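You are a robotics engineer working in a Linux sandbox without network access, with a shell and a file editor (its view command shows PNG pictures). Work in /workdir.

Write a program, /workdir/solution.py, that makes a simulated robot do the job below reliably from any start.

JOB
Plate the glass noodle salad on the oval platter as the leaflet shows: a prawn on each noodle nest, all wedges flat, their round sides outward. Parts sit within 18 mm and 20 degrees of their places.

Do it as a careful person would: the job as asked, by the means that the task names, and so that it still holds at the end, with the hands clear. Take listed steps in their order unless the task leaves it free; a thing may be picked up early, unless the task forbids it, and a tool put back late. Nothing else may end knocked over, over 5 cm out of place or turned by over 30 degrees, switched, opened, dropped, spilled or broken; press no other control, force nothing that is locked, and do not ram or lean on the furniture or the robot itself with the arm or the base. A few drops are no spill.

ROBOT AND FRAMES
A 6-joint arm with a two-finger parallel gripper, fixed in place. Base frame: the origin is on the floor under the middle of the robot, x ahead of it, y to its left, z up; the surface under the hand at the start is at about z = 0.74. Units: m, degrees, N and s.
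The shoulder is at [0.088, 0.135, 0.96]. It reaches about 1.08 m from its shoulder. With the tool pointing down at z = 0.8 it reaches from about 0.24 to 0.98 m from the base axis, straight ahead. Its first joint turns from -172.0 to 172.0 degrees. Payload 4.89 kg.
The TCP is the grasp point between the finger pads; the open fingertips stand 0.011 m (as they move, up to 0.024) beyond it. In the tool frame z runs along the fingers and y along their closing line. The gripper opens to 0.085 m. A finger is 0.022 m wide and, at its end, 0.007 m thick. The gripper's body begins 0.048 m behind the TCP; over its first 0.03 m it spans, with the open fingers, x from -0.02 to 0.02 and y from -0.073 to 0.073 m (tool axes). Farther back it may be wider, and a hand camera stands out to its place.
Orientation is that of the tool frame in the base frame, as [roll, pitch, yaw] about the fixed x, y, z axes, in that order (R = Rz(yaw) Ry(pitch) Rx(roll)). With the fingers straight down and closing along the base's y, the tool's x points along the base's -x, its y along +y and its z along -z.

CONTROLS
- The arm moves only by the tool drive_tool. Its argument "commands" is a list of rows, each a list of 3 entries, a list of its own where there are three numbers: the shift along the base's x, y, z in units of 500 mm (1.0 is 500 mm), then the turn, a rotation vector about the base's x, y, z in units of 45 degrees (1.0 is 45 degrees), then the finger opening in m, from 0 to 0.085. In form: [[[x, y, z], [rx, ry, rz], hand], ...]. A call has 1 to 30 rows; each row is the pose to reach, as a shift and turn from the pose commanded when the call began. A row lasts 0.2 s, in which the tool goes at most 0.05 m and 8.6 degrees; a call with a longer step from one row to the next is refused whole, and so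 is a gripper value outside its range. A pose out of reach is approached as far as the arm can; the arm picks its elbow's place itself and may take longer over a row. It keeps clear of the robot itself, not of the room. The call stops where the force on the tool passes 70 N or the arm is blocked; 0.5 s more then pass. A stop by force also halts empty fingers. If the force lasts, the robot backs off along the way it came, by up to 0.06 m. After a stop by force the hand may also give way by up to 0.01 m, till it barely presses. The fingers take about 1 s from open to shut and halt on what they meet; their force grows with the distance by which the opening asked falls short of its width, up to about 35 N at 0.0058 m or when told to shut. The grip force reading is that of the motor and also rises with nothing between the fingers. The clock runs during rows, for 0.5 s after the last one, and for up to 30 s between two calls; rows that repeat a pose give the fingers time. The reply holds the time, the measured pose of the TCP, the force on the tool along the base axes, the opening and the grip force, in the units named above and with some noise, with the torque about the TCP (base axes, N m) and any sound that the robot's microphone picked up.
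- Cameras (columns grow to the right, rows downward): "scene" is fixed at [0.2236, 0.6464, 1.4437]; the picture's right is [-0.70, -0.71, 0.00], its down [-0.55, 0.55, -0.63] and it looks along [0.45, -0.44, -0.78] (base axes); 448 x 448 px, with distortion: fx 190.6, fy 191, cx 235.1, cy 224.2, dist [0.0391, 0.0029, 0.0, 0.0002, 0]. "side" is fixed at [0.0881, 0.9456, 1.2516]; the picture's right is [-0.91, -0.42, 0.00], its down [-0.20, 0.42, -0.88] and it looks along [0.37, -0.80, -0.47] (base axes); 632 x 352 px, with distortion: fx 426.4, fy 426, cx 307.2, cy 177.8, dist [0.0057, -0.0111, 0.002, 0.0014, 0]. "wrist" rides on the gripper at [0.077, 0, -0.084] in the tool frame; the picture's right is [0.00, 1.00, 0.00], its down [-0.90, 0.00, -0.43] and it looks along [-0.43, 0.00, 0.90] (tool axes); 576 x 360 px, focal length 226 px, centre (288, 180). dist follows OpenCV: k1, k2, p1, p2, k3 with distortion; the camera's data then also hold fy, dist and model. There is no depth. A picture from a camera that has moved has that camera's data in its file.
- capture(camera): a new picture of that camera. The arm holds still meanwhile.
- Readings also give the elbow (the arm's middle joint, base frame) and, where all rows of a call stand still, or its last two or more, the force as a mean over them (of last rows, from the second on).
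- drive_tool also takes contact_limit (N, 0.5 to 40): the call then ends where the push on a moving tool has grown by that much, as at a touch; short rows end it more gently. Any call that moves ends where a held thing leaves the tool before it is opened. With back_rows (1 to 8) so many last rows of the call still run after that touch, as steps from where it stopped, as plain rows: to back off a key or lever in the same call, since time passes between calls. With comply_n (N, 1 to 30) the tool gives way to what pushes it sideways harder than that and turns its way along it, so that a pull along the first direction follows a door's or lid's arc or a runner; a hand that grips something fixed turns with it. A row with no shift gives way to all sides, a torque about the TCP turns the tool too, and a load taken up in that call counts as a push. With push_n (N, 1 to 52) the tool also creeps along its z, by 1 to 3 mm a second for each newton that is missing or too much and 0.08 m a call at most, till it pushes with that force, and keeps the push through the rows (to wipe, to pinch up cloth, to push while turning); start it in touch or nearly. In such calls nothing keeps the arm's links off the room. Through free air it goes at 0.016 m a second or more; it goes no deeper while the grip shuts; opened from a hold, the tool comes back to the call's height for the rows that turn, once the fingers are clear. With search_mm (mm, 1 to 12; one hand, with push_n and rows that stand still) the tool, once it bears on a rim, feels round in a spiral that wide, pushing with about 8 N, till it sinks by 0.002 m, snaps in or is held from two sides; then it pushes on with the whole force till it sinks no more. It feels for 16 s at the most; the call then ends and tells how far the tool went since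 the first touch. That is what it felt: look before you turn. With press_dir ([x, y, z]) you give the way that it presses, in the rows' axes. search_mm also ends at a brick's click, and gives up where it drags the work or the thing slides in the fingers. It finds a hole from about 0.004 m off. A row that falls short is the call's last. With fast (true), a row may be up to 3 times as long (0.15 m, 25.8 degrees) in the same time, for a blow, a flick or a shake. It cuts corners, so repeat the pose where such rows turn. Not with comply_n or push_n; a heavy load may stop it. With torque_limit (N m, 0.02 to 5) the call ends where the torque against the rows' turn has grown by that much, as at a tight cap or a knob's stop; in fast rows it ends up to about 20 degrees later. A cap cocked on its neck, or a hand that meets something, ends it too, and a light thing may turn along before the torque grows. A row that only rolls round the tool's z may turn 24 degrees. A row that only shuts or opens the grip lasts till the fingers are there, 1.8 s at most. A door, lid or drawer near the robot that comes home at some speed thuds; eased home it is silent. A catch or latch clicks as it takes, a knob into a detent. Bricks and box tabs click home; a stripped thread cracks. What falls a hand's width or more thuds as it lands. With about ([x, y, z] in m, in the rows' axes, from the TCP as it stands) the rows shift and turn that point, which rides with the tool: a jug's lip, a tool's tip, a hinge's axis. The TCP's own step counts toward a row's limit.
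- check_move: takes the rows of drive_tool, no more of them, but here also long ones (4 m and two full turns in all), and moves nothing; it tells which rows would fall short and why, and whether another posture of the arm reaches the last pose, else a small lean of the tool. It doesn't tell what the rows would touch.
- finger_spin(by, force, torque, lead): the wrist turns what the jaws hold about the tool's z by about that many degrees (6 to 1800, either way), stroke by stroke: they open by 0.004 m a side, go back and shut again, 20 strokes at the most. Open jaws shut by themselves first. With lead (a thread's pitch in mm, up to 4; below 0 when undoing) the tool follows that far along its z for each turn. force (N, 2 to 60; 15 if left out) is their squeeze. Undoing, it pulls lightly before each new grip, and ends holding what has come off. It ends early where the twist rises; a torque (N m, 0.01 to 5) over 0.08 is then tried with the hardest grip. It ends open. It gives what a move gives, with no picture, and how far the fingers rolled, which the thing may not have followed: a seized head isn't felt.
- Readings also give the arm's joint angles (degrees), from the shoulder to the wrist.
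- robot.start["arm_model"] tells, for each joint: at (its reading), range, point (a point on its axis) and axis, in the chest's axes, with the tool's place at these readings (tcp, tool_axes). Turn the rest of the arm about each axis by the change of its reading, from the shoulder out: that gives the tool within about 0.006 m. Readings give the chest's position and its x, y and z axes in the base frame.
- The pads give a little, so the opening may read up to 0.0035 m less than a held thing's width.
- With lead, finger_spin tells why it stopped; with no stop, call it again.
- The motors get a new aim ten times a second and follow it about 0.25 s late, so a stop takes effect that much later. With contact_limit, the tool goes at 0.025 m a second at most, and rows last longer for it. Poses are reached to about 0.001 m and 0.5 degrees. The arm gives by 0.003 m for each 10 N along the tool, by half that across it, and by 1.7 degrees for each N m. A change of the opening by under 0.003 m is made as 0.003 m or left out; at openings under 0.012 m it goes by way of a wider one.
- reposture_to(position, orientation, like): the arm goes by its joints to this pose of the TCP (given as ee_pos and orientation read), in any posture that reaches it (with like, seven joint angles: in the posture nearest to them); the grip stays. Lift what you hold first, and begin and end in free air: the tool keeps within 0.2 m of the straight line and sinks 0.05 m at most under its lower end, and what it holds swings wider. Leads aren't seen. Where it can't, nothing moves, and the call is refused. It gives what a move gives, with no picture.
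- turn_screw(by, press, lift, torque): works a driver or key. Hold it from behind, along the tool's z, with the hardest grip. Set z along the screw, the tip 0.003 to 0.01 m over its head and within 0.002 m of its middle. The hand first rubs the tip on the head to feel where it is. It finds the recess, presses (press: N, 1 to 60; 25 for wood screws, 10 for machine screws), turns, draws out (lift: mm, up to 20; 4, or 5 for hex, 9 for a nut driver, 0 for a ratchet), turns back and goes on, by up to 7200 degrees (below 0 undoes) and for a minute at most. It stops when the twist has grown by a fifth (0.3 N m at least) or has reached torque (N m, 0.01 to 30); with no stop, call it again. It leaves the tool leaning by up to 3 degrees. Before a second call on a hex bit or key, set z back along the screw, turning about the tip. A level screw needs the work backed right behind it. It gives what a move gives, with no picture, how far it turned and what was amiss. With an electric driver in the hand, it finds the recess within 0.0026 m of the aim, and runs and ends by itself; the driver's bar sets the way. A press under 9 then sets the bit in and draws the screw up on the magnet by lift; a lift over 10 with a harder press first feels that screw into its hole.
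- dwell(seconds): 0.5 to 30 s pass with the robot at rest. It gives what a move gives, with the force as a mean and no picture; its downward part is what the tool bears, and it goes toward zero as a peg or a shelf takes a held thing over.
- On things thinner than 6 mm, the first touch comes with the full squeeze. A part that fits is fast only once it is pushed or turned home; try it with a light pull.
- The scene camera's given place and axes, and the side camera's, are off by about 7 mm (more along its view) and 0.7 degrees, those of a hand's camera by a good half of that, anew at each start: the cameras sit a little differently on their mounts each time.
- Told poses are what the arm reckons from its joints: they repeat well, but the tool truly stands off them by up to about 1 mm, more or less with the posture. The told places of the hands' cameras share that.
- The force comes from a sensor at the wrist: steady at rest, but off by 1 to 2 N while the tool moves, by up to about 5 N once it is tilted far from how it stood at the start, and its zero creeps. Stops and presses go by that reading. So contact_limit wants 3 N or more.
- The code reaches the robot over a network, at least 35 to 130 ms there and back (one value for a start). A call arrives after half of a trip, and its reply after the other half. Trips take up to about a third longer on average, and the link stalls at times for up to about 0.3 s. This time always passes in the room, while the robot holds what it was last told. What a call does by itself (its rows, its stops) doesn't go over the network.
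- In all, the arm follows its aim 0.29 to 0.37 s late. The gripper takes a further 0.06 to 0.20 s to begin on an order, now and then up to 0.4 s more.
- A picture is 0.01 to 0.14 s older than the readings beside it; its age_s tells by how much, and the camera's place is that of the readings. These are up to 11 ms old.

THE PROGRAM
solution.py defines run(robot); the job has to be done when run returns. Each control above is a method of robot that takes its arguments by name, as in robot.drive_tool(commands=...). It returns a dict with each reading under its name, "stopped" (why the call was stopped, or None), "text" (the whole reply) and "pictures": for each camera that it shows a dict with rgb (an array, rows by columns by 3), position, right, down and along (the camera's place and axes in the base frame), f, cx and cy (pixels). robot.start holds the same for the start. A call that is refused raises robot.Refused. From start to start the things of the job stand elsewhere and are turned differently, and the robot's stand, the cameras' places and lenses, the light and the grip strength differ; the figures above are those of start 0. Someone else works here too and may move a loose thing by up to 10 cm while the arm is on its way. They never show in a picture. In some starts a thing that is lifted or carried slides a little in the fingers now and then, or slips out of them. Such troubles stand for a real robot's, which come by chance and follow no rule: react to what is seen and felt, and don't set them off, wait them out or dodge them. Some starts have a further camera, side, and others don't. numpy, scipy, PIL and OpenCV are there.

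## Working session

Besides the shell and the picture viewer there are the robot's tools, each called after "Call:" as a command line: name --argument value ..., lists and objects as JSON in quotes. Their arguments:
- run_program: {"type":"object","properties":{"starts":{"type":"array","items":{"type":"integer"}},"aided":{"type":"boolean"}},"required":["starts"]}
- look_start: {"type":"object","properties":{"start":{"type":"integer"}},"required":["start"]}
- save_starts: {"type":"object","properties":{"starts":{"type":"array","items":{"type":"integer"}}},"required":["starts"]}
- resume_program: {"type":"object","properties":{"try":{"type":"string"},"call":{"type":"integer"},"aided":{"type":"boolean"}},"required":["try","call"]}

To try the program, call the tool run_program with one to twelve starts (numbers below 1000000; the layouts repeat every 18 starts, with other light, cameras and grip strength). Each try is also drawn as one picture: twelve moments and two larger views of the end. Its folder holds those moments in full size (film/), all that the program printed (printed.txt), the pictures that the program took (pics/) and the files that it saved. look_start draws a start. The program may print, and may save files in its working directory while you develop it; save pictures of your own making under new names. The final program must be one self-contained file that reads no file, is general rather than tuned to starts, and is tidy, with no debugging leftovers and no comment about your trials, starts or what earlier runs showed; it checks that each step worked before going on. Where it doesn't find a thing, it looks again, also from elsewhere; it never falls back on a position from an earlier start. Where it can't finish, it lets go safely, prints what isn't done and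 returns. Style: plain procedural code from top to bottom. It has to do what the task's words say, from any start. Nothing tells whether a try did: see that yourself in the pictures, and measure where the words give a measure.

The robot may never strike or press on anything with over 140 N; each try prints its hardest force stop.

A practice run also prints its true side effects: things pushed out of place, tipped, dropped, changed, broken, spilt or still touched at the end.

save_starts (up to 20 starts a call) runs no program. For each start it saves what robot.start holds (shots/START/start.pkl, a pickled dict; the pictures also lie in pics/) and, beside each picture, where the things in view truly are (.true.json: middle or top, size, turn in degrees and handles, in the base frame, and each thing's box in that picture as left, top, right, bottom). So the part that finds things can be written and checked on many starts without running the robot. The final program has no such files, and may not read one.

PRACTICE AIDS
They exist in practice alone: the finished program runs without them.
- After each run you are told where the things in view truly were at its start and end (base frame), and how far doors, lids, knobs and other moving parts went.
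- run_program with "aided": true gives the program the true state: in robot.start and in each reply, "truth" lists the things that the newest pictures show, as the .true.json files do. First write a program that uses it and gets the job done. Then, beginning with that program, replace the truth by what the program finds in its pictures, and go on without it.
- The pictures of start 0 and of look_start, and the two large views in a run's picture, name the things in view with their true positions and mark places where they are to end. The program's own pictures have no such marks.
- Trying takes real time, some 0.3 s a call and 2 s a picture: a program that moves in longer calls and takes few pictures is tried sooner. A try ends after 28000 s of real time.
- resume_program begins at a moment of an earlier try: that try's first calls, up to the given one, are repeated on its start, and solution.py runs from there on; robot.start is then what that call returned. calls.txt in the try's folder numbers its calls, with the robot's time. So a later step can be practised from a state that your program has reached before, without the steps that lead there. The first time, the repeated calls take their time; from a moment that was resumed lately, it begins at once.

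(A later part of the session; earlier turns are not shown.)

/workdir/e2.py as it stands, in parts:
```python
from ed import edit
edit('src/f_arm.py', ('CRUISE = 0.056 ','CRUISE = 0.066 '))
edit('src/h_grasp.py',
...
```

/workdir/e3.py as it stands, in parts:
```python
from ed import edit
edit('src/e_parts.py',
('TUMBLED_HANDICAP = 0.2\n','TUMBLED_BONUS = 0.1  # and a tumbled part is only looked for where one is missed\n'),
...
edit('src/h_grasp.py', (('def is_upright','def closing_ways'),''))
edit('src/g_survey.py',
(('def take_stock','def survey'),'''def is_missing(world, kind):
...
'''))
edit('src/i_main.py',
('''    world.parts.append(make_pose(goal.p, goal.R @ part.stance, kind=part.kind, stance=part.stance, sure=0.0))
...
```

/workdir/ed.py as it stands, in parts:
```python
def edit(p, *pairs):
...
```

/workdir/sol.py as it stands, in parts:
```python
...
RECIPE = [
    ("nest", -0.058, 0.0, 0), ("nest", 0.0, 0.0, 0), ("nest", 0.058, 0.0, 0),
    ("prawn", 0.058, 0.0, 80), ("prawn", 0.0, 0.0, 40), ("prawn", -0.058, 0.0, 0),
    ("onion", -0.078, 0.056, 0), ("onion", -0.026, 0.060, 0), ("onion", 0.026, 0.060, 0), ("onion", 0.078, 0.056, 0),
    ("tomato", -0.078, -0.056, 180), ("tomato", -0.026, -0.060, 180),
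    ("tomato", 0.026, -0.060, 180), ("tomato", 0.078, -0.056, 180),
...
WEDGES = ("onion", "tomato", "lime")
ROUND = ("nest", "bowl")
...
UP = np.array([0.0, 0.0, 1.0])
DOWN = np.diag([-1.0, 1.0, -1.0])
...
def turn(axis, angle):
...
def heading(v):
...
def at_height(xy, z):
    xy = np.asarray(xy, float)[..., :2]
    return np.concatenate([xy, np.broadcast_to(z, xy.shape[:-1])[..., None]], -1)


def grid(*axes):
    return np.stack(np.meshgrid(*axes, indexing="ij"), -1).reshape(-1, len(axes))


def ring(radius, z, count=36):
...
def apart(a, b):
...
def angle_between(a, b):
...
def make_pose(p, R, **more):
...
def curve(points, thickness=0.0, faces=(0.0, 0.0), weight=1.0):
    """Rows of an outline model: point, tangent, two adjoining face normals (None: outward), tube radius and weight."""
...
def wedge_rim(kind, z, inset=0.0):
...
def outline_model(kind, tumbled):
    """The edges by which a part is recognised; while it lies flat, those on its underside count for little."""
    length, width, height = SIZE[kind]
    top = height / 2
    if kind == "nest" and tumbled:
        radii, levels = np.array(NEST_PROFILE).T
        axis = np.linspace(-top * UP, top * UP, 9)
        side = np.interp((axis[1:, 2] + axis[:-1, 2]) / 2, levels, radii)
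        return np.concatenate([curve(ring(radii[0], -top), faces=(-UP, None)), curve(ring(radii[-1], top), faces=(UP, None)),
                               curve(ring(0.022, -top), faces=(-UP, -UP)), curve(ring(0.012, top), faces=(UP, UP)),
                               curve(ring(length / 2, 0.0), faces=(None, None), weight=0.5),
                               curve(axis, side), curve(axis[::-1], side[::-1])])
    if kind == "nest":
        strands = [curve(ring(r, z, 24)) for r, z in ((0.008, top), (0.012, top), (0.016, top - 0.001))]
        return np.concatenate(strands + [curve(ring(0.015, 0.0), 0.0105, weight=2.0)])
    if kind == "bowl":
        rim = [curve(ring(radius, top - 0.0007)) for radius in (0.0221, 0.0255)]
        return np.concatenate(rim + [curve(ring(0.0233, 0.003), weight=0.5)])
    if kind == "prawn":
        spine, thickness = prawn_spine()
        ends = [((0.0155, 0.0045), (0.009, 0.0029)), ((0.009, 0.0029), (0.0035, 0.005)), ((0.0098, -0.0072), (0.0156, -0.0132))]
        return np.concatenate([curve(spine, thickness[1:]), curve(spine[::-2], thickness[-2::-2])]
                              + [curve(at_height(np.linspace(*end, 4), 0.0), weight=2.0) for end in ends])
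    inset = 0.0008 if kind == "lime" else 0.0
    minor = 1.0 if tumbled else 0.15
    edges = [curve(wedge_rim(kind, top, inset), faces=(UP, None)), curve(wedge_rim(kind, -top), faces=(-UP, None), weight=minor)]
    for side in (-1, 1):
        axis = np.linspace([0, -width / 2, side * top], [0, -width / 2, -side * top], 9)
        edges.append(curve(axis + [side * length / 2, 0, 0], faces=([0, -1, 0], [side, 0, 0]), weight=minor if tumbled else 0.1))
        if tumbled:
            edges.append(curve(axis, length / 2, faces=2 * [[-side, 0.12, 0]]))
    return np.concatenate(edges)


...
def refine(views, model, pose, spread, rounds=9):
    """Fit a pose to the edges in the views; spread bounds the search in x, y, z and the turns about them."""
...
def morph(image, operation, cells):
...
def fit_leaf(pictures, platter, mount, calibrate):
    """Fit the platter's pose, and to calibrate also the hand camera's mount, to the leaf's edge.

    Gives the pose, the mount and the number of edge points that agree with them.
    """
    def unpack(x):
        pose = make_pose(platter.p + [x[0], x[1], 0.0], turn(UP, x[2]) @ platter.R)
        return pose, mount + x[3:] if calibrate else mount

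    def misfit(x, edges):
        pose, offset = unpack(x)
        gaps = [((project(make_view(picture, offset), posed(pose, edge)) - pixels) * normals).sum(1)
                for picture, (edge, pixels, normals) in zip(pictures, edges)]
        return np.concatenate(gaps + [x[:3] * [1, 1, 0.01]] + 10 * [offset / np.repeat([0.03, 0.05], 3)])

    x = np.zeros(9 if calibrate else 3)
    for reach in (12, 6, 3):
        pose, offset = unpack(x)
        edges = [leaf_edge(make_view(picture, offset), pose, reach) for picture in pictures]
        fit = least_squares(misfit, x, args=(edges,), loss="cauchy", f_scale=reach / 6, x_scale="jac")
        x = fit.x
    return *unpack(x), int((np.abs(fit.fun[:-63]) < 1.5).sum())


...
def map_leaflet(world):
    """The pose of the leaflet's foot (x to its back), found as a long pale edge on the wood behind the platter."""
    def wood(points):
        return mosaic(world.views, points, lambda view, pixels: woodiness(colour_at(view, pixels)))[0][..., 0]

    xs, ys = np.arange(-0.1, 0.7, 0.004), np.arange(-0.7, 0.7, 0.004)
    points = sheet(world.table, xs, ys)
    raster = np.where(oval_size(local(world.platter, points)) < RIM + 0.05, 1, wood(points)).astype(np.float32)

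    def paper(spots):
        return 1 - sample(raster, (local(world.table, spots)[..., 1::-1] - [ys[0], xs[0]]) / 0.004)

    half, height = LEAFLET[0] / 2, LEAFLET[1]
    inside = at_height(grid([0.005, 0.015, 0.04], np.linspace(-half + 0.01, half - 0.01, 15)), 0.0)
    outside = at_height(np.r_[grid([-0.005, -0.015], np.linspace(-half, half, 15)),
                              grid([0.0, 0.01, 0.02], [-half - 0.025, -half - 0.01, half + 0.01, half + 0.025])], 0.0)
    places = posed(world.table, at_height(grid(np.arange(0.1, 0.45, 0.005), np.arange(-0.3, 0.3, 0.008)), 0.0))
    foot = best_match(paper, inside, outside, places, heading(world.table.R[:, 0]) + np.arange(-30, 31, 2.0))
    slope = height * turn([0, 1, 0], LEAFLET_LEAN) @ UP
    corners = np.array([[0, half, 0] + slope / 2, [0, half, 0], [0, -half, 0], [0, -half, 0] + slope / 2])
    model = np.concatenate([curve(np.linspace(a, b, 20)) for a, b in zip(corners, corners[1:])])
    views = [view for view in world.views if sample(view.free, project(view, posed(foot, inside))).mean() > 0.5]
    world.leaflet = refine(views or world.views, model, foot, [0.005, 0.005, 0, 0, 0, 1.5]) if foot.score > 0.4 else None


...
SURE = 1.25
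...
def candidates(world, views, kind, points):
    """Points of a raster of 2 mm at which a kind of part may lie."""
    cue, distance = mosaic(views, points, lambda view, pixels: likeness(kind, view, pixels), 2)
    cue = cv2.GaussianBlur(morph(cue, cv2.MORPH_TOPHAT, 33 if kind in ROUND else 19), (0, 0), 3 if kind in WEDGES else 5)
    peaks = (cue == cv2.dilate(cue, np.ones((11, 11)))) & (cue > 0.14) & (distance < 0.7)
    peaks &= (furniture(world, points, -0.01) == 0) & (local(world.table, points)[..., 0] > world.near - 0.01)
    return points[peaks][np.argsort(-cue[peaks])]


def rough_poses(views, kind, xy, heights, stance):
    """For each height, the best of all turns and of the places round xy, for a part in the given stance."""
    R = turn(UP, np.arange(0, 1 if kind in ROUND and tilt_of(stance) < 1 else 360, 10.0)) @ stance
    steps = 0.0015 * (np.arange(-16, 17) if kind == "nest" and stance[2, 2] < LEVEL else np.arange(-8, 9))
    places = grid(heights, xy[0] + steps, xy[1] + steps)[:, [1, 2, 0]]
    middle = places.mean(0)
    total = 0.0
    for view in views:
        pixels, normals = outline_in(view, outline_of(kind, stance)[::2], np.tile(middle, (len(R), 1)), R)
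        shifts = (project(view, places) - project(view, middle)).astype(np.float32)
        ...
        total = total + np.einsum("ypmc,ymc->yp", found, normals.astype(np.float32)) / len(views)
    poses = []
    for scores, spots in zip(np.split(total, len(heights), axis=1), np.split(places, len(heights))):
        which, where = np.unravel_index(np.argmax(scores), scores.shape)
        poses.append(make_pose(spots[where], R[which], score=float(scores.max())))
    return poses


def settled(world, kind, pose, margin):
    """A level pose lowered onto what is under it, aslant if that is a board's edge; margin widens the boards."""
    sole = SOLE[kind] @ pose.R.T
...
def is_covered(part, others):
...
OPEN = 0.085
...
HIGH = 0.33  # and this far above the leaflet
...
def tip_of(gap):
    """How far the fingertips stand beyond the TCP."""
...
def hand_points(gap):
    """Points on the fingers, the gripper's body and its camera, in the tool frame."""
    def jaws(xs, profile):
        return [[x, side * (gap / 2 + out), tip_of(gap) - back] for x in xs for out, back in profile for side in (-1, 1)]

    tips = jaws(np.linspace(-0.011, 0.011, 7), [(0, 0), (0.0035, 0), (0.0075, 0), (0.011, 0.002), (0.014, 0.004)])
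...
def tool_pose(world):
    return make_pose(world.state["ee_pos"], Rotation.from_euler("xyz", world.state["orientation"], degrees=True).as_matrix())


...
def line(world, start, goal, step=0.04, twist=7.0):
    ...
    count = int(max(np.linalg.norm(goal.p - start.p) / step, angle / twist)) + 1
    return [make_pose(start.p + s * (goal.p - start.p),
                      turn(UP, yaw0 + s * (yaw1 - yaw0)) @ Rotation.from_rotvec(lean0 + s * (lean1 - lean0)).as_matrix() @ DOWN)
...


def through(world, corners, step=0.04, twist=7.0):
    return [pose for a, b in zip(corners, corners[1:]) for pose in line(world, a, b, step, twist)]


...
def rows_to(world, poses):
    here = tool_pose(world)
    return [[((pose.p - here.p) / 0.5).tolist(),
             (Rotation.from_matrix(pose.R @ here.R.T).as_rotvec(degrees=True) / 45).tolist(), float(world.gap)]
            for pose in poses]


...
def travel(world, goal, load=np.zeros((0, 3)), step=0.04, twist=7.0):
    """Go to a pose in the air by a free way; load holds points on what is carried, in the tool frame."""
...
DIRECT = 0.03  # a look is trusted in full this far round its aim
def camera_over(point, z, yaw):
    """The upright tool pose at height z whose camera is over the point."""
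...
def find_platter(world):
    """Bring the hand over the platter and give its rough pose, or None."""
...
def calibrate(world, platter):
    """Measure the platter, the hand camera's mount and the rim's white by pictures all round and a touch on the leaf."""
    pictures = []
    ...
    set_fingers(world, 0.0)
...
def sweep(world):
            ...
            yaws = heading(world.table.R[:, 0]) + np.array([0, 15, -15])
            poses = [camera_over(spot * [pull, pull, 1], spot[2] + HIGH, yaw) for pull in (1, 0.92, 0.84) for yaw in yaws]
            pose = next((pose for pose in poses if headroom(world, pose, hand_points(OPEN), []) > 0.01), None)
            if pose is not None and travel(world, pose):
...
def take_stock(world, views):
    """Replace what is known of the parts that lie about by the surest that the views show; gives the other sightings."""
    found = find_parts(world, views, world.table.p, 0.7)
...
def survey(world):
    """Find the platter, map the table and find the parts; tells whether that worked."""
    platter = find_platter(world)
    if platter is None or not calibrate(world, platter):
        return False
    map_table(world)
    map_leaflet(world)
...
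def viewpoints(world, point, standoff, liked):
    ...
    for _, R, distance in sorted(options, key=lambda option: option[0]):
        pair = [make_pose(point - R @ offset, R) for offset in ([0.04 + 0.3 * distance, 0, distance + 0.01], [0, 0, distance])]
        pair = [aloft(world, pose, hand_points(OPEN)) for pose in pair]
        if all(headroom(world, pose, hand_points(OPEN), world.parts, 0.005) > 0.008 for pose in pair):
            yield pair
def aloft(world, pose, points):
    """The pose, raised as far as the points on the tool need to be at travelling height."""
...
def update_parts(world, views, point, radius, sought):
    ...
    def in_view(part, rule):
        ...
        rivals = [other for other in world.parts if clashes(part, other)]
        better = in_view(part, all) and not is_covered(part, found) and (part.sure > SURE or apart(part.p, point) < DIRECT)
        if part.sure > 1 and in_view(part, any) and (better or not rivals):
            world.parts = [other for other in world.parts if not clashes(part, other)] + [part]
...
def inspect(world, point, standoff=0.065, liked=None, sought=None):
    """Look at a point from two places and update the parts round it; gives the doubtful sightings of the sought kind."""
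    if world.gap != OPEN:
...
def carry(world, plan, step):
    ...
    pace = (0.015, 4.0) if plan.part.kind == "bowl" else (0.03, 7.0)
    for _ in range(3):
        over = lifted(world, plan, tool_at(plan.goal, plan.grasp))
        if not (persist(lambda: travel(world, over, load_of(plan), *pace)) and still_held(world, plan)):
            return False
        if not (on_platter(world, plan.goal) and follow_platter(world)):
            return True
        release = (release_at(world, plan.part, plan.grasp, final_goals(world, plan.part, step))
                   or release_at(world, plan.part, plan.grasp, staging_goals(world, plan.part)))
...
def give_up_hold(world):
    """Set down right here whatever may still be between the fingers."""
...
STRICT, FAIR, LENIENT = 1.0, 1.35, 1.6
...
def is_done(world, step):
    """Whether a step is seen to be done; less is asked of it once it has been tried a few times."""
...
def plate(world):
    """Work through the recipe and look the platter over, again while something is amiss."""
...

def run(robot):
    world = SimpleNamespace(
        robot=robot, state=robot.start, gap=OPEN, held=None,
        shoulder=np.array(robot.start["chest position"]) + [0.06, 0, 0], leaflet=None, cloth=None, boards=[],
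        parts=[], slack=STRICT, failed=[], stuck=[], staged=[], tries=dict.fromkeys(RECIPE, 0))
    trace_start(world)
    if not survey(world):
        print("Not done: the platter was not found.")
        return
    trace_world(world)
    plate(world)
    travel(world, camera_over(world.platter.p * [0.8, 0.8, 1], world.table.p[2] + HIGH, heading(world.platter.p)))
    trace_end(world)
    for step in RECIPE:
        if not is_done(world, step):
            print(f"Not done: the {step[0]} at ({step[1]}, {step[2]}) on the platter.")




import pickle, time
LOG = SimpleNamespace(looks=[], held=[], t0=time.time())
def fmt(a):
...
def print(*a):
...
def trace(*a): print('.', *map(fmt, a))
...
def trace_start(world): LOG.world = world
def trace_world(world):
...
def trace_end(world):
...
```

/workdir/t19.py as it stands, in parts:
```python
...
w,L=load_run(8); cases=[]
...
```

```bash
cd /workdir && export OMP_NUM_THREADS=1 OPENBLAS_NUM_THREADS=1; cp sol.py /tmp/before.py; python - <<'E'
from ed import edit
edit('src/b_shapes.py',
 (('        return np.concatenate([curve(ring(radii[0], -top)','    if kind == "nest":\n        strands'),
 '''        return np.concatenate([
            curve(ring(radii[0], -top), faces=(-UP, None)), curve(ring(radii[-1], top), faces=(UP, None)),
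            curve(ring(0.022, -top), faces=(-UP, -UP)), curve(ring(0.012, top), faces=(UP, UP)),
            curve(ring(length / 2, 0.0), faces=(None, None), weight=0.5),
            curve(axis, side), curve(axis[::-1], side[::-1])])
'''),
 ('''        ends = [((0.0155, 0.0045), (0.009, 0.0029)), ((0.009, 0.0029), (0.0035, 0.005)), ((0.0098, -0.0072), (0.0156, -0.0132))]
''','''        ends = np.array([((15.5, 4.5), (9.0, 2.9)), ((9.0, 2.9), (3.5, 5.0)), ((9.8, -7.2), (15.6, -13.2))]) / 1000
'''),
 ('''(UP, None)), curve(wedge_rim(kind, -top), faces''','''(UP, None)),
             curve(wedge_rim(kind, -top), faces'''),
 ('''faces=([0, -1, 0], [side, 0, 0]), weight''','''faces=([0, -1, 0], [side, 0, 0]),
                           weight'''))
edit('src/d_room.py',
 ('''    world.leaflet = refine(views or world.views, model, foot, [0.005, 0.005, 0, 0, 0, 1.5]) if foot.score > 0.4 else None
''','''    spread = [0.005, 0.005, 0, 0, 0, 1.5]
    world.leaflet = refine(views or world.views, model, foot, spread) if foot.score > 0.4 else None
'''))
edit('src/e_parts.py',
 ('''    cue = cv2.GaussianBlur(morph(cue, cv2.MORPH_TOPHAT, 33 if kind in ROUND else 19), (0, 0), 3 if kind in WEDGES else 5)
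''','''    cue = morph(cue, cv2.MORPH_TOPHAT, 33 if kind in ROUND else 19)
    cue = cv2.GaussianBlur(cue, (0, 0), 3 if kind in WEDGES else 5)
'''))
edit('src/f_arm.py',
 ('''tip_of(gap) - back] for x in xs for out''','''tip_of(gap) - back]
                for x in xs for out'''),
 ('''    return make_pose(world.state["ee_pos"], Rotation.from_euler("xyz", world.state["orientation"], degrees=True).as_matrix())
''','''    R = Rotation.from_euler("xyz", world.state["orientation"], degrees=True).as_matrix()
    return make_pose(world.state["ee_pos"], R)
'''),
 (('    return [make_pose(start.p + s * (goal.p - start.p),','def through'),'''    poses = []
    for share in np.arange(1, count + 1) / count:
        lean = Rotation.from_rotvec(lean0 + share * (lean1 - lean0)).as_matrix()
        R = turn(UP, yaw0 + share * (yaw1 - yaw0)) @ lean @ DOWN
        poses.append(make_pose(start.p + share * (goal.p - start.p), R))
    return poses


'''),
 ('''        here = tool_pose(world)
        if world.state["stopped"] or np.linalg.norm(here.p - some[-1].p) > 0.006 or angle_between(here.R, some[-1].R) > 3:
''','''        here, aim = tool_pose(world), some[-1]
        if world.state["stopped"] or np.linalg.norm(here.p - aim.p) > 0.006 or angle_between(here.R, aim.R) > 3:
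'''))
edit('src/g_survey.py',
 ('''"""Measure the platter, the hand camera's mount and the rim's white by pictures all round and a touch on the leaf."""''',
  '''"""Measure the platter, the hand camera's mount and the rim's white by pictures and a touch on the leaf."""'''),
 ('''spot[2] + HIGH, yaw) for pull in''','''spot[2] + HIGH, yaw)
                     for pull in'''),
 ('''"""Replace what is known of the parts that lie about by the surest that the views show; gives the other sightings."""''',
  '''"""Replace what is known of the parts that lie about by the surest that the views show; gives the rest."""'''),
 ('''        pair = [make_pose(point - R @ offset, R) for offset in ([0.04 + 0.3 * distance, 0, distance + 0.01], [0, 0, distance])]
        pair = [aloft(world, pose, hand_points(OPEN)) for pose in pair]
''','''        offsets = [0.04 + 0.3 * distance, 0, distance + 0.01], [0, 0, distance]
        pair = [aloft(world, make_pose(point - R @ offset, R), hand_points(OPEN)) for offset in offsets]
'''),
 ('''        better = in_view(part, all) and not is_covered(part, found) and (part.sure > SURE or apart(part.p, point) < DIRECT)
''','''        trusted = part.sure > SURE or apart(part.p, point) < DIRECT
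        better = trusted and in_view(part, all) and not is_covered(part, found)
'''),
 ('''"""Look at a point from two places and update the parts round it; gives the doubtful sightings of the sought kind."""''',
  '''"""Look at a point from two places and update the parts round it; gives doubtful ones of the sought kind."""'''),
 ('''    platter = find_platter(world)
    if platter is None or not calibrate(world, platter):
        return False
''','''    for _ in range(3):
        platter = find_platter(world)
        if platter is not None and calibrate(world, platter):
            break
    else:
        return False
'''))
edit('src/i_main.py',
 (('def run(robot):',None),'''def run(robot):
    world = SimpleNamespace(
        robot=robot, state=robot.start, gap=OPEN, held=None,
        shoulder=np.array(robot.start["chest position"]) + [0.06, 0, 0], leaflet=None, cloth=None, boards=[],
        parts=[], slack=STRICT, failed=[], stuck=[], staged=[], tries=dict.fromkeys(RECIPE, 0))
    trace_start(world)
    try:
        if survey(world):
            trace_world(world)
            plate(world)
            middle = world.platter.p
            travel(world, camera_over(middle * [0.8, 0.8, 1], world.table.p[2] + HIGH, heading(middle)))
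            trace_end(world)
        else:
            print("The platter was not found.")
    except robot.Refused as refusal:
        print(f"The robot refused a call: {refusal}")
        give_up_hold(world)
    for step in RECIPE:
        if not is_done(world, step):
            print(f"Not done: the {step[0]} at x = {step[1]} m, y = {step[2]} m on the platter.")
'''))
E
cat > final.sh <<'E'
#!/bin/sh
# the clean program: no traces
cd /workdir; cat src/[a-i]*.py | grep -v -E '^\s*trace(_[a-z]+)?\(' > final.py; cp final.py solution.py
E
chmod +x final.sh; ./final.sh; python - <<'E'
import ast,re
s=open('/workdir/final.py').read(); t=ast.parse(s)
names=[n.name for n in t.body if isinstance(n,ast.FunctionDef)]+[x.id for n in t.body if isinstance(n,ast.Assign) for x in ast.walk(n.targets[0]) if isinstance(x,ast.Name)]
print('unused',[n for n in names if len(re.findall(r'\b'+n+r'\b',s))<2]); print('dups',{n for n in names if names.count(n)>1})
for f in ast.walk(t):
    if isinstance(f,ast.FunctionDef):
        st={x.id for x in ast.walk(f) if isinstance(x,ast.Name) and isinstance(x.ctx,ast.Store)}|{a.arg for a in f.args.args}; ld={x.id for x in ast.walk(f) if isinstance(x,ast.Name) and isinstance(x.ctx,ast.Load)}
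        if st-ld-{'_'}: print(f.name,'unused local',st-ld-{'_'})
        if st&set(names): print(f.name,'shadows',st&set(names))
print(len(s.split('\n')),[i+1 for i,l in enumerate(s.split('\n')) if len(l)>120], 'trace' in s)
E
./build.sh
```

```text
unused []
dups set()
project shadows {'local'}
fit_leaf shadows {'calibrate'}
fit_board shadows {'line', 'fits'}
fit_resting shadows {'fits'}
levels_round shadows {'known'}
1807 [] False
```

```bash
cd /workdir && python - <<'E'
from ed import edit
import re
def rename(path,func,old,new):
    s=open(path).read(); i=s.index('def '+func+'('); j=s.find('\n\n\ndef ',i); j=len(s) if j<0 else j
    body=s[i:j]; parts=re.split(r'(""".*?""")',body,flags=re.S)
    body=''.join(p if p.startswith('"""') else re.sub(r'(?<![\w.])'+old+r'\b',new,p) for p in parts)
    open(path,'w').write(s[:i]+body+s[j:])
rename('src/c_views.py','project','local','rays')
rename('src/d_room.py','fit_leaf','calibrate','fit_mount')
rename('src/d_room.py','fit_board','line','shares')
rename('src/d_room.py','fit_board','fits','options')
rename('src/e_parts.py','fit_resting','fits','poses')
rename('src/e_parts.py','levels_round','known','levels')
edit('src/d_room.py',("and to calibrate also the hand camera's mount","and with fit_mount also the hand camera's mount"))
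E
./build.sh; diff /tmp/before.py sol.py | grep '^>' | grep -E "rays|fit_mount|shares|options|poses|levels" | cut -c1-140; awk 'length>120 && !/trace/' src/[a-i]*.py; rm -rf src_v019; cp -r src src_v019
```

```text
>     rays = (points - view.at) @ view.axes.T
>     xy = rays[..., :2] / np.maximum(rays[..., 2:], 1e-3)
> def fit_leaf(pictures, platter, mount, fit_mount):
>     """Fit the platter's pose, and with fit_mount also the hand camera's mount, to the leaf's edge.
>         return pose, mount + x[3:] if fit_mount else mount
>     x = np.zeros(9 if fit_mount else 3)
>     shares = np.linspace(-0.9, 0.9, 25)
>         points = np.zeros((len(shares), 3))
>         points[:, 1 - axis] = shares * half[1 - axis]
>     options = []
>         options.append((scores.max(-1).sum(), R, half[:, None] + steps[scores.argmax(-1)]))
>     _, R, reaches = max(options, key=lambda fit: fit[0])
>     poses = []
>         poses.append(fit)
>     return max(poses, key=lambda pose: pose.score)
>     levels = world.table.p[2] + np.array([0.0, LEAF_HEIGHT, BOARD_HEIGHT])
>     return [float(level) for level in levels if (np.abs(heights - level) < 1e-7).any()] or [float(heights[0])]
>     poses = []
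>         poses.append(make_pose(start.p + share * (goal.p - start.p), R))
>     return poses
>             poses = [camera_over(spot * [pull, pull, 1], spot[2] + HIGH, yaw)
```

Call:
run_program --starts '[108,111,112,114,116,117,120,123,125]' --aided true

```text
start 108: the program ran to its end; ended at 886 s after 581 calls; force stops 0; side effects: none; picture: runs/019_start108/film.png
truly, at the start (base frame, m): oval platter middle [0.522, 0.136, 0.751], turned -90.0 degrees; glass noodle nest middle [0.342, 0.039, 0.753], turned 121.0 degrees; prawn middle [0.631, -0.082, 0.757], turned 17.0 degrees; glass noodle nest middle [0.459, -0.114, 0.763], turned 34.0 degrees; prawn middle [0.534, -0.199, 0.757], turned -6.0 degrees; glass noodle nest middle [0.687, -0.32, 0.753], turned -42.0 degrees; prawn middle [0.323, -0.123, 0.752], turned 87.0 degrees; tomato wedge middle [0.338, 0.253, 0.746], turned -136.0 degrees; onion wedge middle [0.381, 0.513, 0.756], turned -24.0 degrees; tomato wedge middle [0.472, 0.383, 0.756], turned 117.0 degrees; onion wedge middle [0.452, 0.47, 0.756], turned -90.0 degrees; tomato wedge middle [0.528, 0.38, 0.756], turned -73.0 degrees; onion wedge middle [0.531, 0.445, 0.756], turned -34.0 degrees; tomato wedge middle [0.341, 0.16, 0.746], turned 120.0 degrees; onion wedge middle [0.317, 0.492, 0.746], turned 104.0 degrees; lime wedge middle [0.528, -0.282, 0.756], turned -103.0 degrees
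truly, at the end (base frame, m): oval platter middle [0.522, 0.136, 0.751], turned -90.0 degrees; glass noodle nest middle [0.525, 0.193, 0.759], turned 121.0 degrees; prawn middle [0.524, 0.078, 0.779], turned -11.0 degrees; glass noodle nest middle [0.523, 0.134, 0.759], turned 78.0 degrees; prawn middle [0.525, 0.192, 0.779], turned -91.0 degrees; glass noodle nest middle [0.523, 0.077, 0.759], turned -11.0 degrees; prawn middle [0.525, 0.135, 0.779], turned -53.0 degrees; tomato wedge middle [0.468, 0.213, 0.752], turned 90.0 degrees; onion wedge middle [0.583, 0.111, 0.752], turned -90.0 degrees; tomato wedge middle [0.464, 0.11, 0.752], turned 90.0 degrees; onion wedge middle [0.584, 0.161, 0.752], turned -90.0 degrees; tomato wedge middle [0.467, 0.057, 0.752], turned 90.0 degrees; onion wedge middle [0.58, 0.215, 0.752], turned -90.0 degrees; tomato wedge middle [0.463, 0.162, 0.752], turned 90.0 degrees; onion wedge middle [0.578, 0.056, 0.752], turned -90.0 degrees; lime wedge middle [0.501, 0.017, 0.752], turned -180.0 degrees
The nest is not where it seemed to be.
The lime is not where it seemed to be.
. time 885.9 real 897

start 111: the program ran to its end; ended at 939 s after 615 calls; force stops 0; side effects: none; picture: runs/019_start111/film.png
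truly, at the start (base frame, m): oval platter middle [0.46, 0.026, 0.751], turned -16.0 degrees; glass noodle nest middle [0.39, -0.18, 0.763], turned -90.0 degrees; prawn middle [0.353, -0.27, 0.757], turned 124.0 degrees; glass noodle nest middle [0.507, -0.195, 0.763], turned 69.0 degrees; prawn middle [0.485, -0.26, 0.757], turned -90.0 degrees; glass noodle nest middle [0.613, -0.202, 0.763], turned -138.0 degrees; prawn middle [0.387, -0.415, 0.747], turned -130.0 degrees; tomato wedge middle [0.597, 0.248, 0.746], turned -163.0 degrees; onion wedge middle [0.349, 0.442, 0.756], turned -55.0 degrees; tomato wedge middle [0.452, 0.33, 0.756], turned -107.0 degrees; onion wedge middle [0.468, 0.388, 0.756], turned -169.0 degrees; tomato wedge middle [0.528, 0.33, 0.756], turned -73.0 degrees; onion wedge middle [0.534, 0.403, 0.756], turned 14.0 degrees; tomato wedge middle [0.604, 0.442, 0.756], turned 109.0 degrees; onion wedge middle [0.434, 0.235, 0.746], turned 75.0 degrees; lime wedge middle [0.473, -0.329, 0.756], turned -119.0 degrees
truly, at the end (base frame, m): oval platter middle [0.46, 0.026, 0.751], turned -16.0 degrees; glass noodle nest middle [0.405, 0.042, 0.759], turned -92.0 degrees; prawn middle [0.46, 0.027, 0.779], turned 24.0 degrees; glass noodle nest middle [0.458, 0.026, 0.759], turned 69.0 degrees; prawn middle [0.516, 0.012, 0.779], turned 64.0 degrees; glass noodle nest middle [0.516, 0.01, 0.759], turned -141.0 degrees; prawn middle [0.406, 0.043, 0.779], turned -18.0 degrees; tomato wedge middle [0.37, -0.005, 0.752], turned 164.0 degrees; onion wedge middle [0.552, 0.058, 0.752], turned -17.0 degrees; tomato wedge middle [0.418, -0.023, 0.752], turned 164.0 degrees; onion wedge middle [0.452, 0.091, 0.752], turned -17.0 degrees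; tomato wedge middle [0.467, -0.037, 0.752], turned 163.0 degrees; onion wedge middle [0.502, 0.077, 0.752], turned -16.0 degrees; tomato wedge middle [0.52, -0.049, 0.752], turned 164.0 degrees; onion wedge middle [0.4, 0.103, 0.752], turned -17.0 degrees; lime wedge middle [0.579, 0.013, 0.752], turned -106.0 degrees
The nest is not where it seemed to be.
. time 938.6 real 933

start 112: the program ran to its end; ended at 896 s after 577 calls; force stops 0; side effects: none; picture: runs/019_start112/film.png
truly, at the start (base frame, m): oval platter middle [0.413, 0.453, 0.751], turned -42.0 degrees; glass noodle nest middle [0.341, 0.256, 0.753], turned 8.0 degrees; prawn middle [0.499, 0.076, 0.747], turned 98.0 degrees; glass noodle nest middle [0.601, 0.288, 0.763], turned -35.0 degrees; prawn middle [0.633, 0.194, 0.757], turned -45.0 degrees; glass noodle nest middle [0.805, 0.267, 0.76], turned -143.0 degrees; prawn middle [0.645, 0.023, 0.747], turned -77.0 degrees; tomato wedge middle [0.278, 0.322, 0.746], turned -170.0 degrees; onion wedge middle [0.052, 0.618, 0.756], turned 35.0 degrees; tomato wedge middle [0.192, 0.588, 0.756], turned -62.0 degrees; onion wedge middle [0.129, 0.652, 0.756], turned -45.0 degrees; tomato wedge middle [0.246, 0.642, 0.756], turned -28.0 degrees; onion wedge middle [0.195, 0.672, 0.756], turned 54.0 degrees; tomato wedge middle [0.468, 0.626, 0.746], turned 116.0 degrees; onion wedge middle [0.418, 0.671, 0.746], turned -8.0 degrees; lime wedge middle [0.707, 0.163, 0.756], turned -62.0 degrees
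truly, at the end (base frame, m): oval platter middle [0.413, 0.453, 0.751], turned -42.0 degrees; glass noodle nest middle [0.37, 0.492, 0.759], turned 11.0 degrees; prawn middle [0.414, 0.453, 0.779], turned -3.0 degrees; glass noodle nest middle [0.414, 0.453, 0.759], turned -77.0 degrees; prawn middle [0.455, 0.414, 0.779], turned 36.0 degrees; glass noodle nest middle [0.456, 0.414, 0.759], turned -156.0 degrees; prawn middle [0.37, 0.492, 0.779], turned -43.0 degrees; tomato wedge middle [0.317, 0.463, 0.752], turned 138.0 degrees; onion wedge middle [0.508, 0.442, 0.752], turned -42.0 degrees; tomato wedge middle [0.353, 0.425, 0.752], turned 138.0 degrees; onion wedge middle [0.472, 0.48, 0.752], turned -42.0 degrees; tomato wedge middle [0.432, 0.36, 0.752], turned 138.0 degrees; onion wedge middle [0.433, 0.515, 0.752], turned -42.0 degrees; tomato wedge middle [0.392, 0.391, 0.752], turned 138.0 degrees; onion wedge middle [0.392, 0.547, 0.752], turned -42.0 degrees; lime wedge middle [0.515, 0.391, 0.752], turned -132.0 degrees
. time 895.8 real 852

start 114: the program ran to its end; ended at 958 s after 607 calls; force stops 0; side effects: none; picture: runs/019_start114/film.png
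truly, at the start (base frame, m): oval platter middle [0.498, 0.105, 0.751], turned -174.0 degrees; glass noodle nest middle [0.508, -0.376, 0.753], turned 18.0 degrees; prawn middle [0.35, -0.082, 0.753], turned 155.0 degrees; glass noodle nest middle [0.49, -0.13, 0.763], turned -107.0 degrees; prawn middle [0.455, -0.225, 0.757], turned -89.0 degrees; glass noodle nest middle [0.672, -0.219, 0.753], turned 93.0 degrees; prawn middle [0.381, -0.195, 0.757], turned -32.0 degrees; tomato wedge middle [0.417, 0.286, 0.746], turned -86.0 degrees; onion wedge middle [0.395, 0.503, 0.756], turned -76.0 degrees; tomato wedge middle [0.452, 0.38, 0.756], turned -107.0 degrees; onion wedge middle [0.452, 0.47, 0.756], turned -90.0 degrees; tomato wedge middle [0.528, 0.38, 0.756], turned -73.0 degrees; onion wedge middle [0.505, 0.438, 0.756], turned 175.0 degrees; tomato wedge middle [0.634, 0.527, 0.754], turned -116.0 degrees; onion wedge middle [0.661, 0.453, 0.753], turned 161.0 degrees; lime wedge middle [0.515, -0.285, 0.756], turned -107.0 degrees
truly, at the end (base frame, m): oval platter middle [0.498, 0.105, 0.751], turned -174.0 degrees; glass noodle nest middle [0.442, 0.099, 0.759], turned 24.0 degrees; prawn middle [0.44, 0.098, 0.779], turned -94.0 degrees; glass noodle nest middle [0.555, 0.11, 0.759], turned -99.0 degrees; prawn middle [0.554, 0.11, 0.779], turned -175.0 degrees; glass noodle nest middle [0.499, 0.105, 0.759], turned 99.0 degrees; prawn middle [0.496, 0.104, 0.779], turned -135.0 degrees; tomato wedge middle [0.57, 0.169, 0.752], turned 6.0 degrees; onion wedge middle [0.426, 0.041, 0.752], turned -175.0 degrees; tomato wedge middle [0.465, 0.162, 0.752], turned 6.0 degrees; onion wedge middle [0.479, 0.042, 0.752], turned -174.0 degrees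; tomato wedge middle [0.518, 0.168, 0.752], turned 6.0 degrees; onion wedge middle [0.581, 0.058, 0.752], turned -174.0 degrees; tomato wedge middle [0.414, 0.152, 0.752], turned 6.0 degrees; onion wedge middle [0.531, 0.048, 0.752], turned -174.0 degrees; lime wedge middle [0.382, 0.07, 0.752], turned 96.0 degrees
. time 957.7 real 937

start 116: the program ran to its end; ended at 907 s after 593 calls; force stops 0; side effects: none; picture: runs/019_start116/film.png
truly, at the start (base frame, m): oval platter middle [0.545, 0.116, 0.751], turned -91.0 degrees; glass noodle nest middle [0.32, 0.156, 0.753], turned 58.0 degrees; prawn middle [0.465, -0.339, 0.747], turned 77.0 degrees; glass noodle nest middle [0.49, -0.13, 0.763], turned -107.0 degrees; prawn middle [0.485, -0.21, 0.757], turned -90.0 degrees; glass noodle nest middle [0.361, -0.134, 0.763], turned 100.0 degrees; prawn middle [0.674, -0.219, 0.747], turned 6.0 degrees; tomato wedge middle [0.655, 0.497, 0.754], turned 7.0 degrees; onion wedge middle [0.389, 0.504, 0.756], turned -143.0 degrees; tomato wedge middle [0.452, 0.38, 0.756], turned -107.0 degrees; onion wedge middle [0.452, 0.47, 0.756], turned -90.0 degrees; tomato wedge middle [0.528, 0.38, 0.756], turned -73.0 degrees; onion wedge middle [0.501, 0.47, 0.756], turned -137.0 degrees; tomato wedge middle [0.496, 0.594, 0.746], turned 168.0 degrees; onion wedge middle [0.722, 0.481, 0.746], turned -120.0 degrees; lime wedge middle [0.484, -0.29, 0.756], turned -7.0 degrees
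truly, at the end (base frame, m): oval platter middle [0.545, 0.116, 0.751], turned -91.0 degrees; glass noodle nest middle [0.547, 0.174, 0.759], turned 56.0 degrees; prawn middle [0.548, 0.174, 0.779], turned -91.0 degrees; glass noodle nest middle [0.546, 0.116, 0.759], turned -62.0 degrees; prawn middle [0.544, 0.058, 0.779], turned -11.0 degrees; glass noodle nest middle [0.543, 0.057, 0.759], turned 97.0 degrees; prawn middle [0.546, 0.117, 0.779], turned -53.0 degrees; tomato wedge middle [0.486, 0.091, 0.752], turned 89.0 degrees; onion wedge middle [0.6, 0.036, 0.752], turned -91.0 degrees; tomato wedge middle [0.486, 0.144, 0.752], turned 89.0 degrees; onion wedge middle [0.606, 0.089, 0.752], turned -91.0 degrees; tomato wedge middle [0.491, 0.195, 0.752], turned 89.0 degrees; onion wedge middle [0.603, 0.192, 0.752], turned -91.0 degrees; tomato wedge middle [0.488, 0.039, 0.752], turned 89.0 degrees; onion wedge middle [0.606, 0.141, 0.752], turned -91.0 degrees; lime wedge middle [0.565, -0.003, 0.752], turned 178.0 degrees
. time 906.6 real 894

start 117: the program ran to its end; ended at 935 s after 613 calls; force stops 0; side effects: none; picture: runs/019_start117/film.png
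truly, at the start (base frame, m): oval platter middle [0.373, 0.39, 0.751], turned -45.0 degrees; glass noodle nest middle [0.411, 0.127, 0.763], turned -126.0 degrees; prawn middle [0.689, 0.042, 0.747], turned 135.0 degrees; glass noodle nest middle [0.509, 0.184, 0.763], turned -62.0 degrees; prawn middle [0.569, 0.141, 0.757], turned -112.0 degrees; glass noodle nest middle [0.612, 0.239, 0.763], turned -83.0 degrees; prawn middle [0.535, -0.033, 0.757], turned -37.0 degrees; tomato wedge middle [0.125, 0.354, 0.746], turned -66.0 degrees; onion wedge middle [0.035, 0.517, 0.756], turned 176.0 degrees; tomato wedge middle [0.121, 0.518, 0.756], turned -62.0 degrees; onion wedge middle [0.058, 0.581, 0.756], turned -45.0 degrees; tomato wedge middle [0.175, 0.571, 0.756], turned -28.0 degrees; onion wedge middle [0.112, 0.635, 0.756], turned -62.0 degrees; tomato wedge middle [0.305, 0.637, 0.746], turned -73.0 degrees; onion wedge middle [0.009, 0.677, 0.746], turned 152.0 degrees; lime wedge middle [0.636, 0.092, 0.756], turned -62.0 degrees
truly, at the end (base frame, m): oval platter middle [0.373, 0.39, 0.751], turned -45.0 degrees; glass noodle nest middle [0.377, 0.389, 0.759], turned -171.0 degrees; prawn middle [0.335, 0.429, 0.779], turned -44.0 degrees; glass noodle nest middle [0.333, 0.43, 0.759], turned -61.0 degrees; prawn middle [0.416, 0.348, 0.779], turned 34.0 degrees; glass noodle nest middle [0.416, 0.349, 0.759], turned -125.0 degrees; prawn middle [0.376, 0.39, 0.779], turned -7.0 degrees; tomato wedge middle [0.28, 0.403, 0.752], turned 136.0 degrees; onion wedge middle [0.436, 0.413, 0.752], turned -44.0 degrees; tomato wedge middle [0.315, 0.365, 0.752], turned 135.0 degrees; onion wedge middle [0.397, 0.451, 0.752], turned -44.0 degrees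; tomato wedge middle [0.351, 0.327, 0.752], turned 136.0 degrees; onion wedge middle [0.357, 0.485, 0.752], turned -44.0 degrees; tomato wedge middle [0.391, 0.295, 0.752], turned 136.0 degrees; onion wedge middle [0.47, 0.374, 0.752], turned -45.0 degrees; lime wedge middle [0.444, 0.292, 0.752], turned -134.0 degrees
The nest did not come up.
The lime did not get to its place.
. time 935.4 real 903

start 120: the program ran to its end; ended at 1008 s after 627 calls; force stops 0; side effects: none; picture: runs/019_start120/film.png
truly, at the start (base frame, m): oval platter middle [0.354, 0.449, 0.751], turned -42.0 degrees; glass noodle nest middle [0.705, 0.121, 0.753], turned 2.0 degrees; prawn middle [0.747, 0.274, 0.747], turned -46.0 degrees; glass noodle nest middle [0.509, 0.255, 0.763], turned -62.0 degrees; prawn middle [0.562, 0.194, 0.757], turned -45.0 degrees; glass noodle nest middle [0.787, 0.189, 0.753], turned -25.0 degrees; prawn middle [0.502, 0.523, 0.747], turned 132.0 degrees; tomato wedge middle [0.063, 0.475, 0.755], turned -15.0 degrees; onion wedge middle [0.002, 0.639, 0.756], turned 111.0 degrees; tomato wedge middle [0.121, 0.588, 0.756], turned -62.0 degrees; onion wedge middle [0.058, 0.652, 0.756], turned -45.0 degrees; tomato wedge middle [0.147, 0.633, 0.756], turned -55.0 degrees; onion wedge middle [0.125, 0.684, 0.756], turned 52.0 degrees; tomato wedge middle [0.366, 0.841, 0.746], turned -58.0 degrees; onion wedge middle [-0.001, 0.518, 0.746], turned 134.0 degrees; lime wedge middle [0.636, 0.163, 0.756], turned -62.0 degrees
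truly, at the end (base frame, m): oval platter middle [0.354, 0.449, 0.751], turned -42.0 degrees; glass noodle nest middle [0.354, 0.449, 0.759], turned -41.0 degrees; prawn middle [0.312, 0.49, 0.779], turned -44.0 degrees; glass noodle nest middle [0.312, 0.49, 0.759], turned -59.0 degrees; prawn middle [0.354, 0.449, 0.779], turned -4.0 degrees; glass noodle nest middle [0.396, 0.41, 0.759], turned -37.0 degrees; prawn middle [0.395, 0.409, 0.779], turned 38.0 degrees; tomato wedge middle [0.292, 0.424, 0.752], turned 137.0 degrees; onion wedge middle [0.448, 0.437, 0.752], turned -43.0 degrees; tomato wedge middle [0.257, 0.461, 0.752], turned 137.0 degrees; onion wedge middle [0.375, 0.51, 0.752], turned -43.0 degrees; tomato wedge middle [0.33, 0.388, 0.752], turned 137.0 degrees; onion wedge middle [0.334, 0.543, 0.752], turned -43.0 degrees; tomato wedge middle [0.371, 0.356, 0.752], turned 137.0 degrees; onion wedge middle [0.413, 0.475, 0.752], turned -43.0 degrees; lime wedge middle [0.455, 0.385, 0.752], turned -132.0 degrees
The bowl is not where it seemed to be.
. time 1007.6 real 963

start 123: the program ran to its end; ended at 921 s after 577 calls; force stops 0; side effects: none; picture: runs/019_start123/film.png
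truly, at the start (base frame, m): oval platter middle [0.593, 0.071, 0.751], turned 5.0 degrees; glass noodle nest middle [0.418, -0.125, 0.759], turned 167.0 degrees; prawn middle [0.516, -0.279, 0.757], turned 157.0 degrees; glass noodle nest middle [0.59, -0.13, 0.763], turned -107.0 degrees; prawn middle [0.57, -0.204, 0.757], turned 56.0 degrees; glass noodle nest middle [0.755, -0.332, 0.759], turned 178.0 degrees; prawn middle [0.42, -0.207, 0.752], turned 164.0 degrees; tomato wedge middle [0.508, 0.265, 0.746], turned -37.0 degrees; onion wedge middle [0.47, 0.507, 0.756], turned 24.0 degrees; tomato wedge middle [0.552, 0.38, 0.756], turned -107.0 degrees; onion wedge middle [0.552, 0.47, 0.756], turned -90.0 degrees; tomato wedge middle [0.628, 0.38, 0.756], turned -73.0 degrees; onion wedge middle [0.628, 0.47, 0.756], turned -107.0 degrees; tomato wedge middle [0.678, 0.237, 0.746], turned 124.0 degrees; onion wedge middle [0.77, 0.563, 0.746], turned 70.0 degrees; lime wedge middle [0.615, -0.285, 0.756], turned -107.0 degrees
truly, at the end (base frame, m): oval platter middle [0.593, 0.071, 0.751], turned 5.0 degrees; glass noodle nest middle [0.592, 0.072, 0.759], turned 173.0 degrees; prawn middle [0.653, 0.076, 0.779], turned -175.0 degrees; glass noodle nest middle [0.652, 0.076, 0.759], turned -102.0 degrees; prawn middle [0.536, 0.067, 0.779], turned -95.0 degrees; glass noodle nest middle [0.536, 0.066, 0.759], turned -179.0 degrees; prawn middle [0.593, 0.073, 0.779], turned -136.0 degrees; tomato wedge middle [0.615, 0.133, 0.752], turned 5.0 degrees; onion wedge middle [0.571, 0.01, 0.752], turned -175.0 degrees; tomato wedge middle [0.563, 0.129, 0.752], turned 5.0 degrees; onion wedge middle [0.624, 0.014, 0.752], turned -175.0 degrees;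 tomato wedge middle [0.511, 0.121, 0.752], turned 5.0 degrees; onion wedge middle [0.674, 0.023, 0.752], turned -175.0 degrees; tomato wedge middle [0.665, 0.134, 0.752], turned 5.0 degrees; onion wedge middle [0.521, 0.01, 0.752], turned -175.0 degrees; lime wedge middle [0.477, 0.04, 0.752], turned 95.0 degrees
The bowl did not get to its place.
Looking for another bowl.
. time 921.0 real 896

start 125: the program ran to its end; ended at 934 s after 621 calls; force stops 0; side effects: none; picture: runs/019_start125/film.png
truly, at the start (base frame, m): oval platter middle [0.366, 0.478, 0.751], turned -145.0 degrees; glass noodle nest middle [0.403, 0.192, 0.763], turned 155.0 degrees; prawn middle [0.467, 0.082, 0.747], turned 142.0 degrees; glass noodle nest middle [0.51, 0.267, 0.763], turned -56.0 degrees; prawn middle [0.581, 0.216, 0.757], turned -46.0 degrees; glass noodle nest middle [0.778, 0.259, 0.76], turned -147.0 degrees; prawn middle [0.747, 0.146, 0.747], turned -108.0 degrees; tomato wedge middle [0.249, 0.612, 0.751], turned 152.0 degrees; onion wedge middle [0.012, 0.606, 0.756], turned -15.0 degrees; tomato wedge middle [0.157, 0.624, 0.756], turned -62.0 degrees; onion wedge middle [0.093, 0.687, 0.756], turned -45.0 degrees; tomato wedge middle [0.211, 0.677, 0.756], turned -28.0 degrees; onion wedge middle [0.14, 0.702, 0.756], turned 137.0 degrees; tomato wedge middle [0.272, 0.878, 0.746], turned -76.0 degrees; onion wedge middle [0.179, 0.856, 0.754], turned -106.0 degrees; lime wedge middle [0.659, 0.197, 0.756], turned -95.0 degrees
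truly, at the end (base frame, m): oval platter middle [0.366, 0.478, 0.751], turned -145.0 degrees; glass noodle nest middle [0.366, 0.479, 0.759], turned 160.0 degrees; prawn middle [0.366, 0.477, 0.779], turned 75.0 degrees; glass noodle nest middle [0.319, 0.443, 0.759], turned -52.0 degrees; prawn middle [0.413, 0.513, 0.779], turned 114.0 degrees; glass noodle nest middle [0.415, 0.513, 0.759], turned -143.0 degrees; prawn middle [0.32, 0.446, 0.779], turned 34.0 degrees; tomato wedge middle [0.336, 0.388, 0.752], turned -145.0 degrees; onion wedge middle [0.352, 0.543, 0.752], turned 36.0 degrees; tomato wedge middle [0.379, 0.414, 0.752], turned -145.0 degrees; onion wedge middle [0.312, 0.513, 0.752], turned 35.0 degrees; tomato wedge middle [0.421, 0.444, 0.752], turned -145.0 degrees; onion wedge middle [0.27, 0.478, 0.752], turned 35.0 degrees; tomato wedge middle [0.461, 0.478, 0.752], turned -145.0 degrees; onion wedge middle [0.4, 0.569, 0.752], turned 35.0 degrees; lime wedge middle [0.451, 0.564, 0.752], turned -55.0 degrees
. time 934.1 real 888
```

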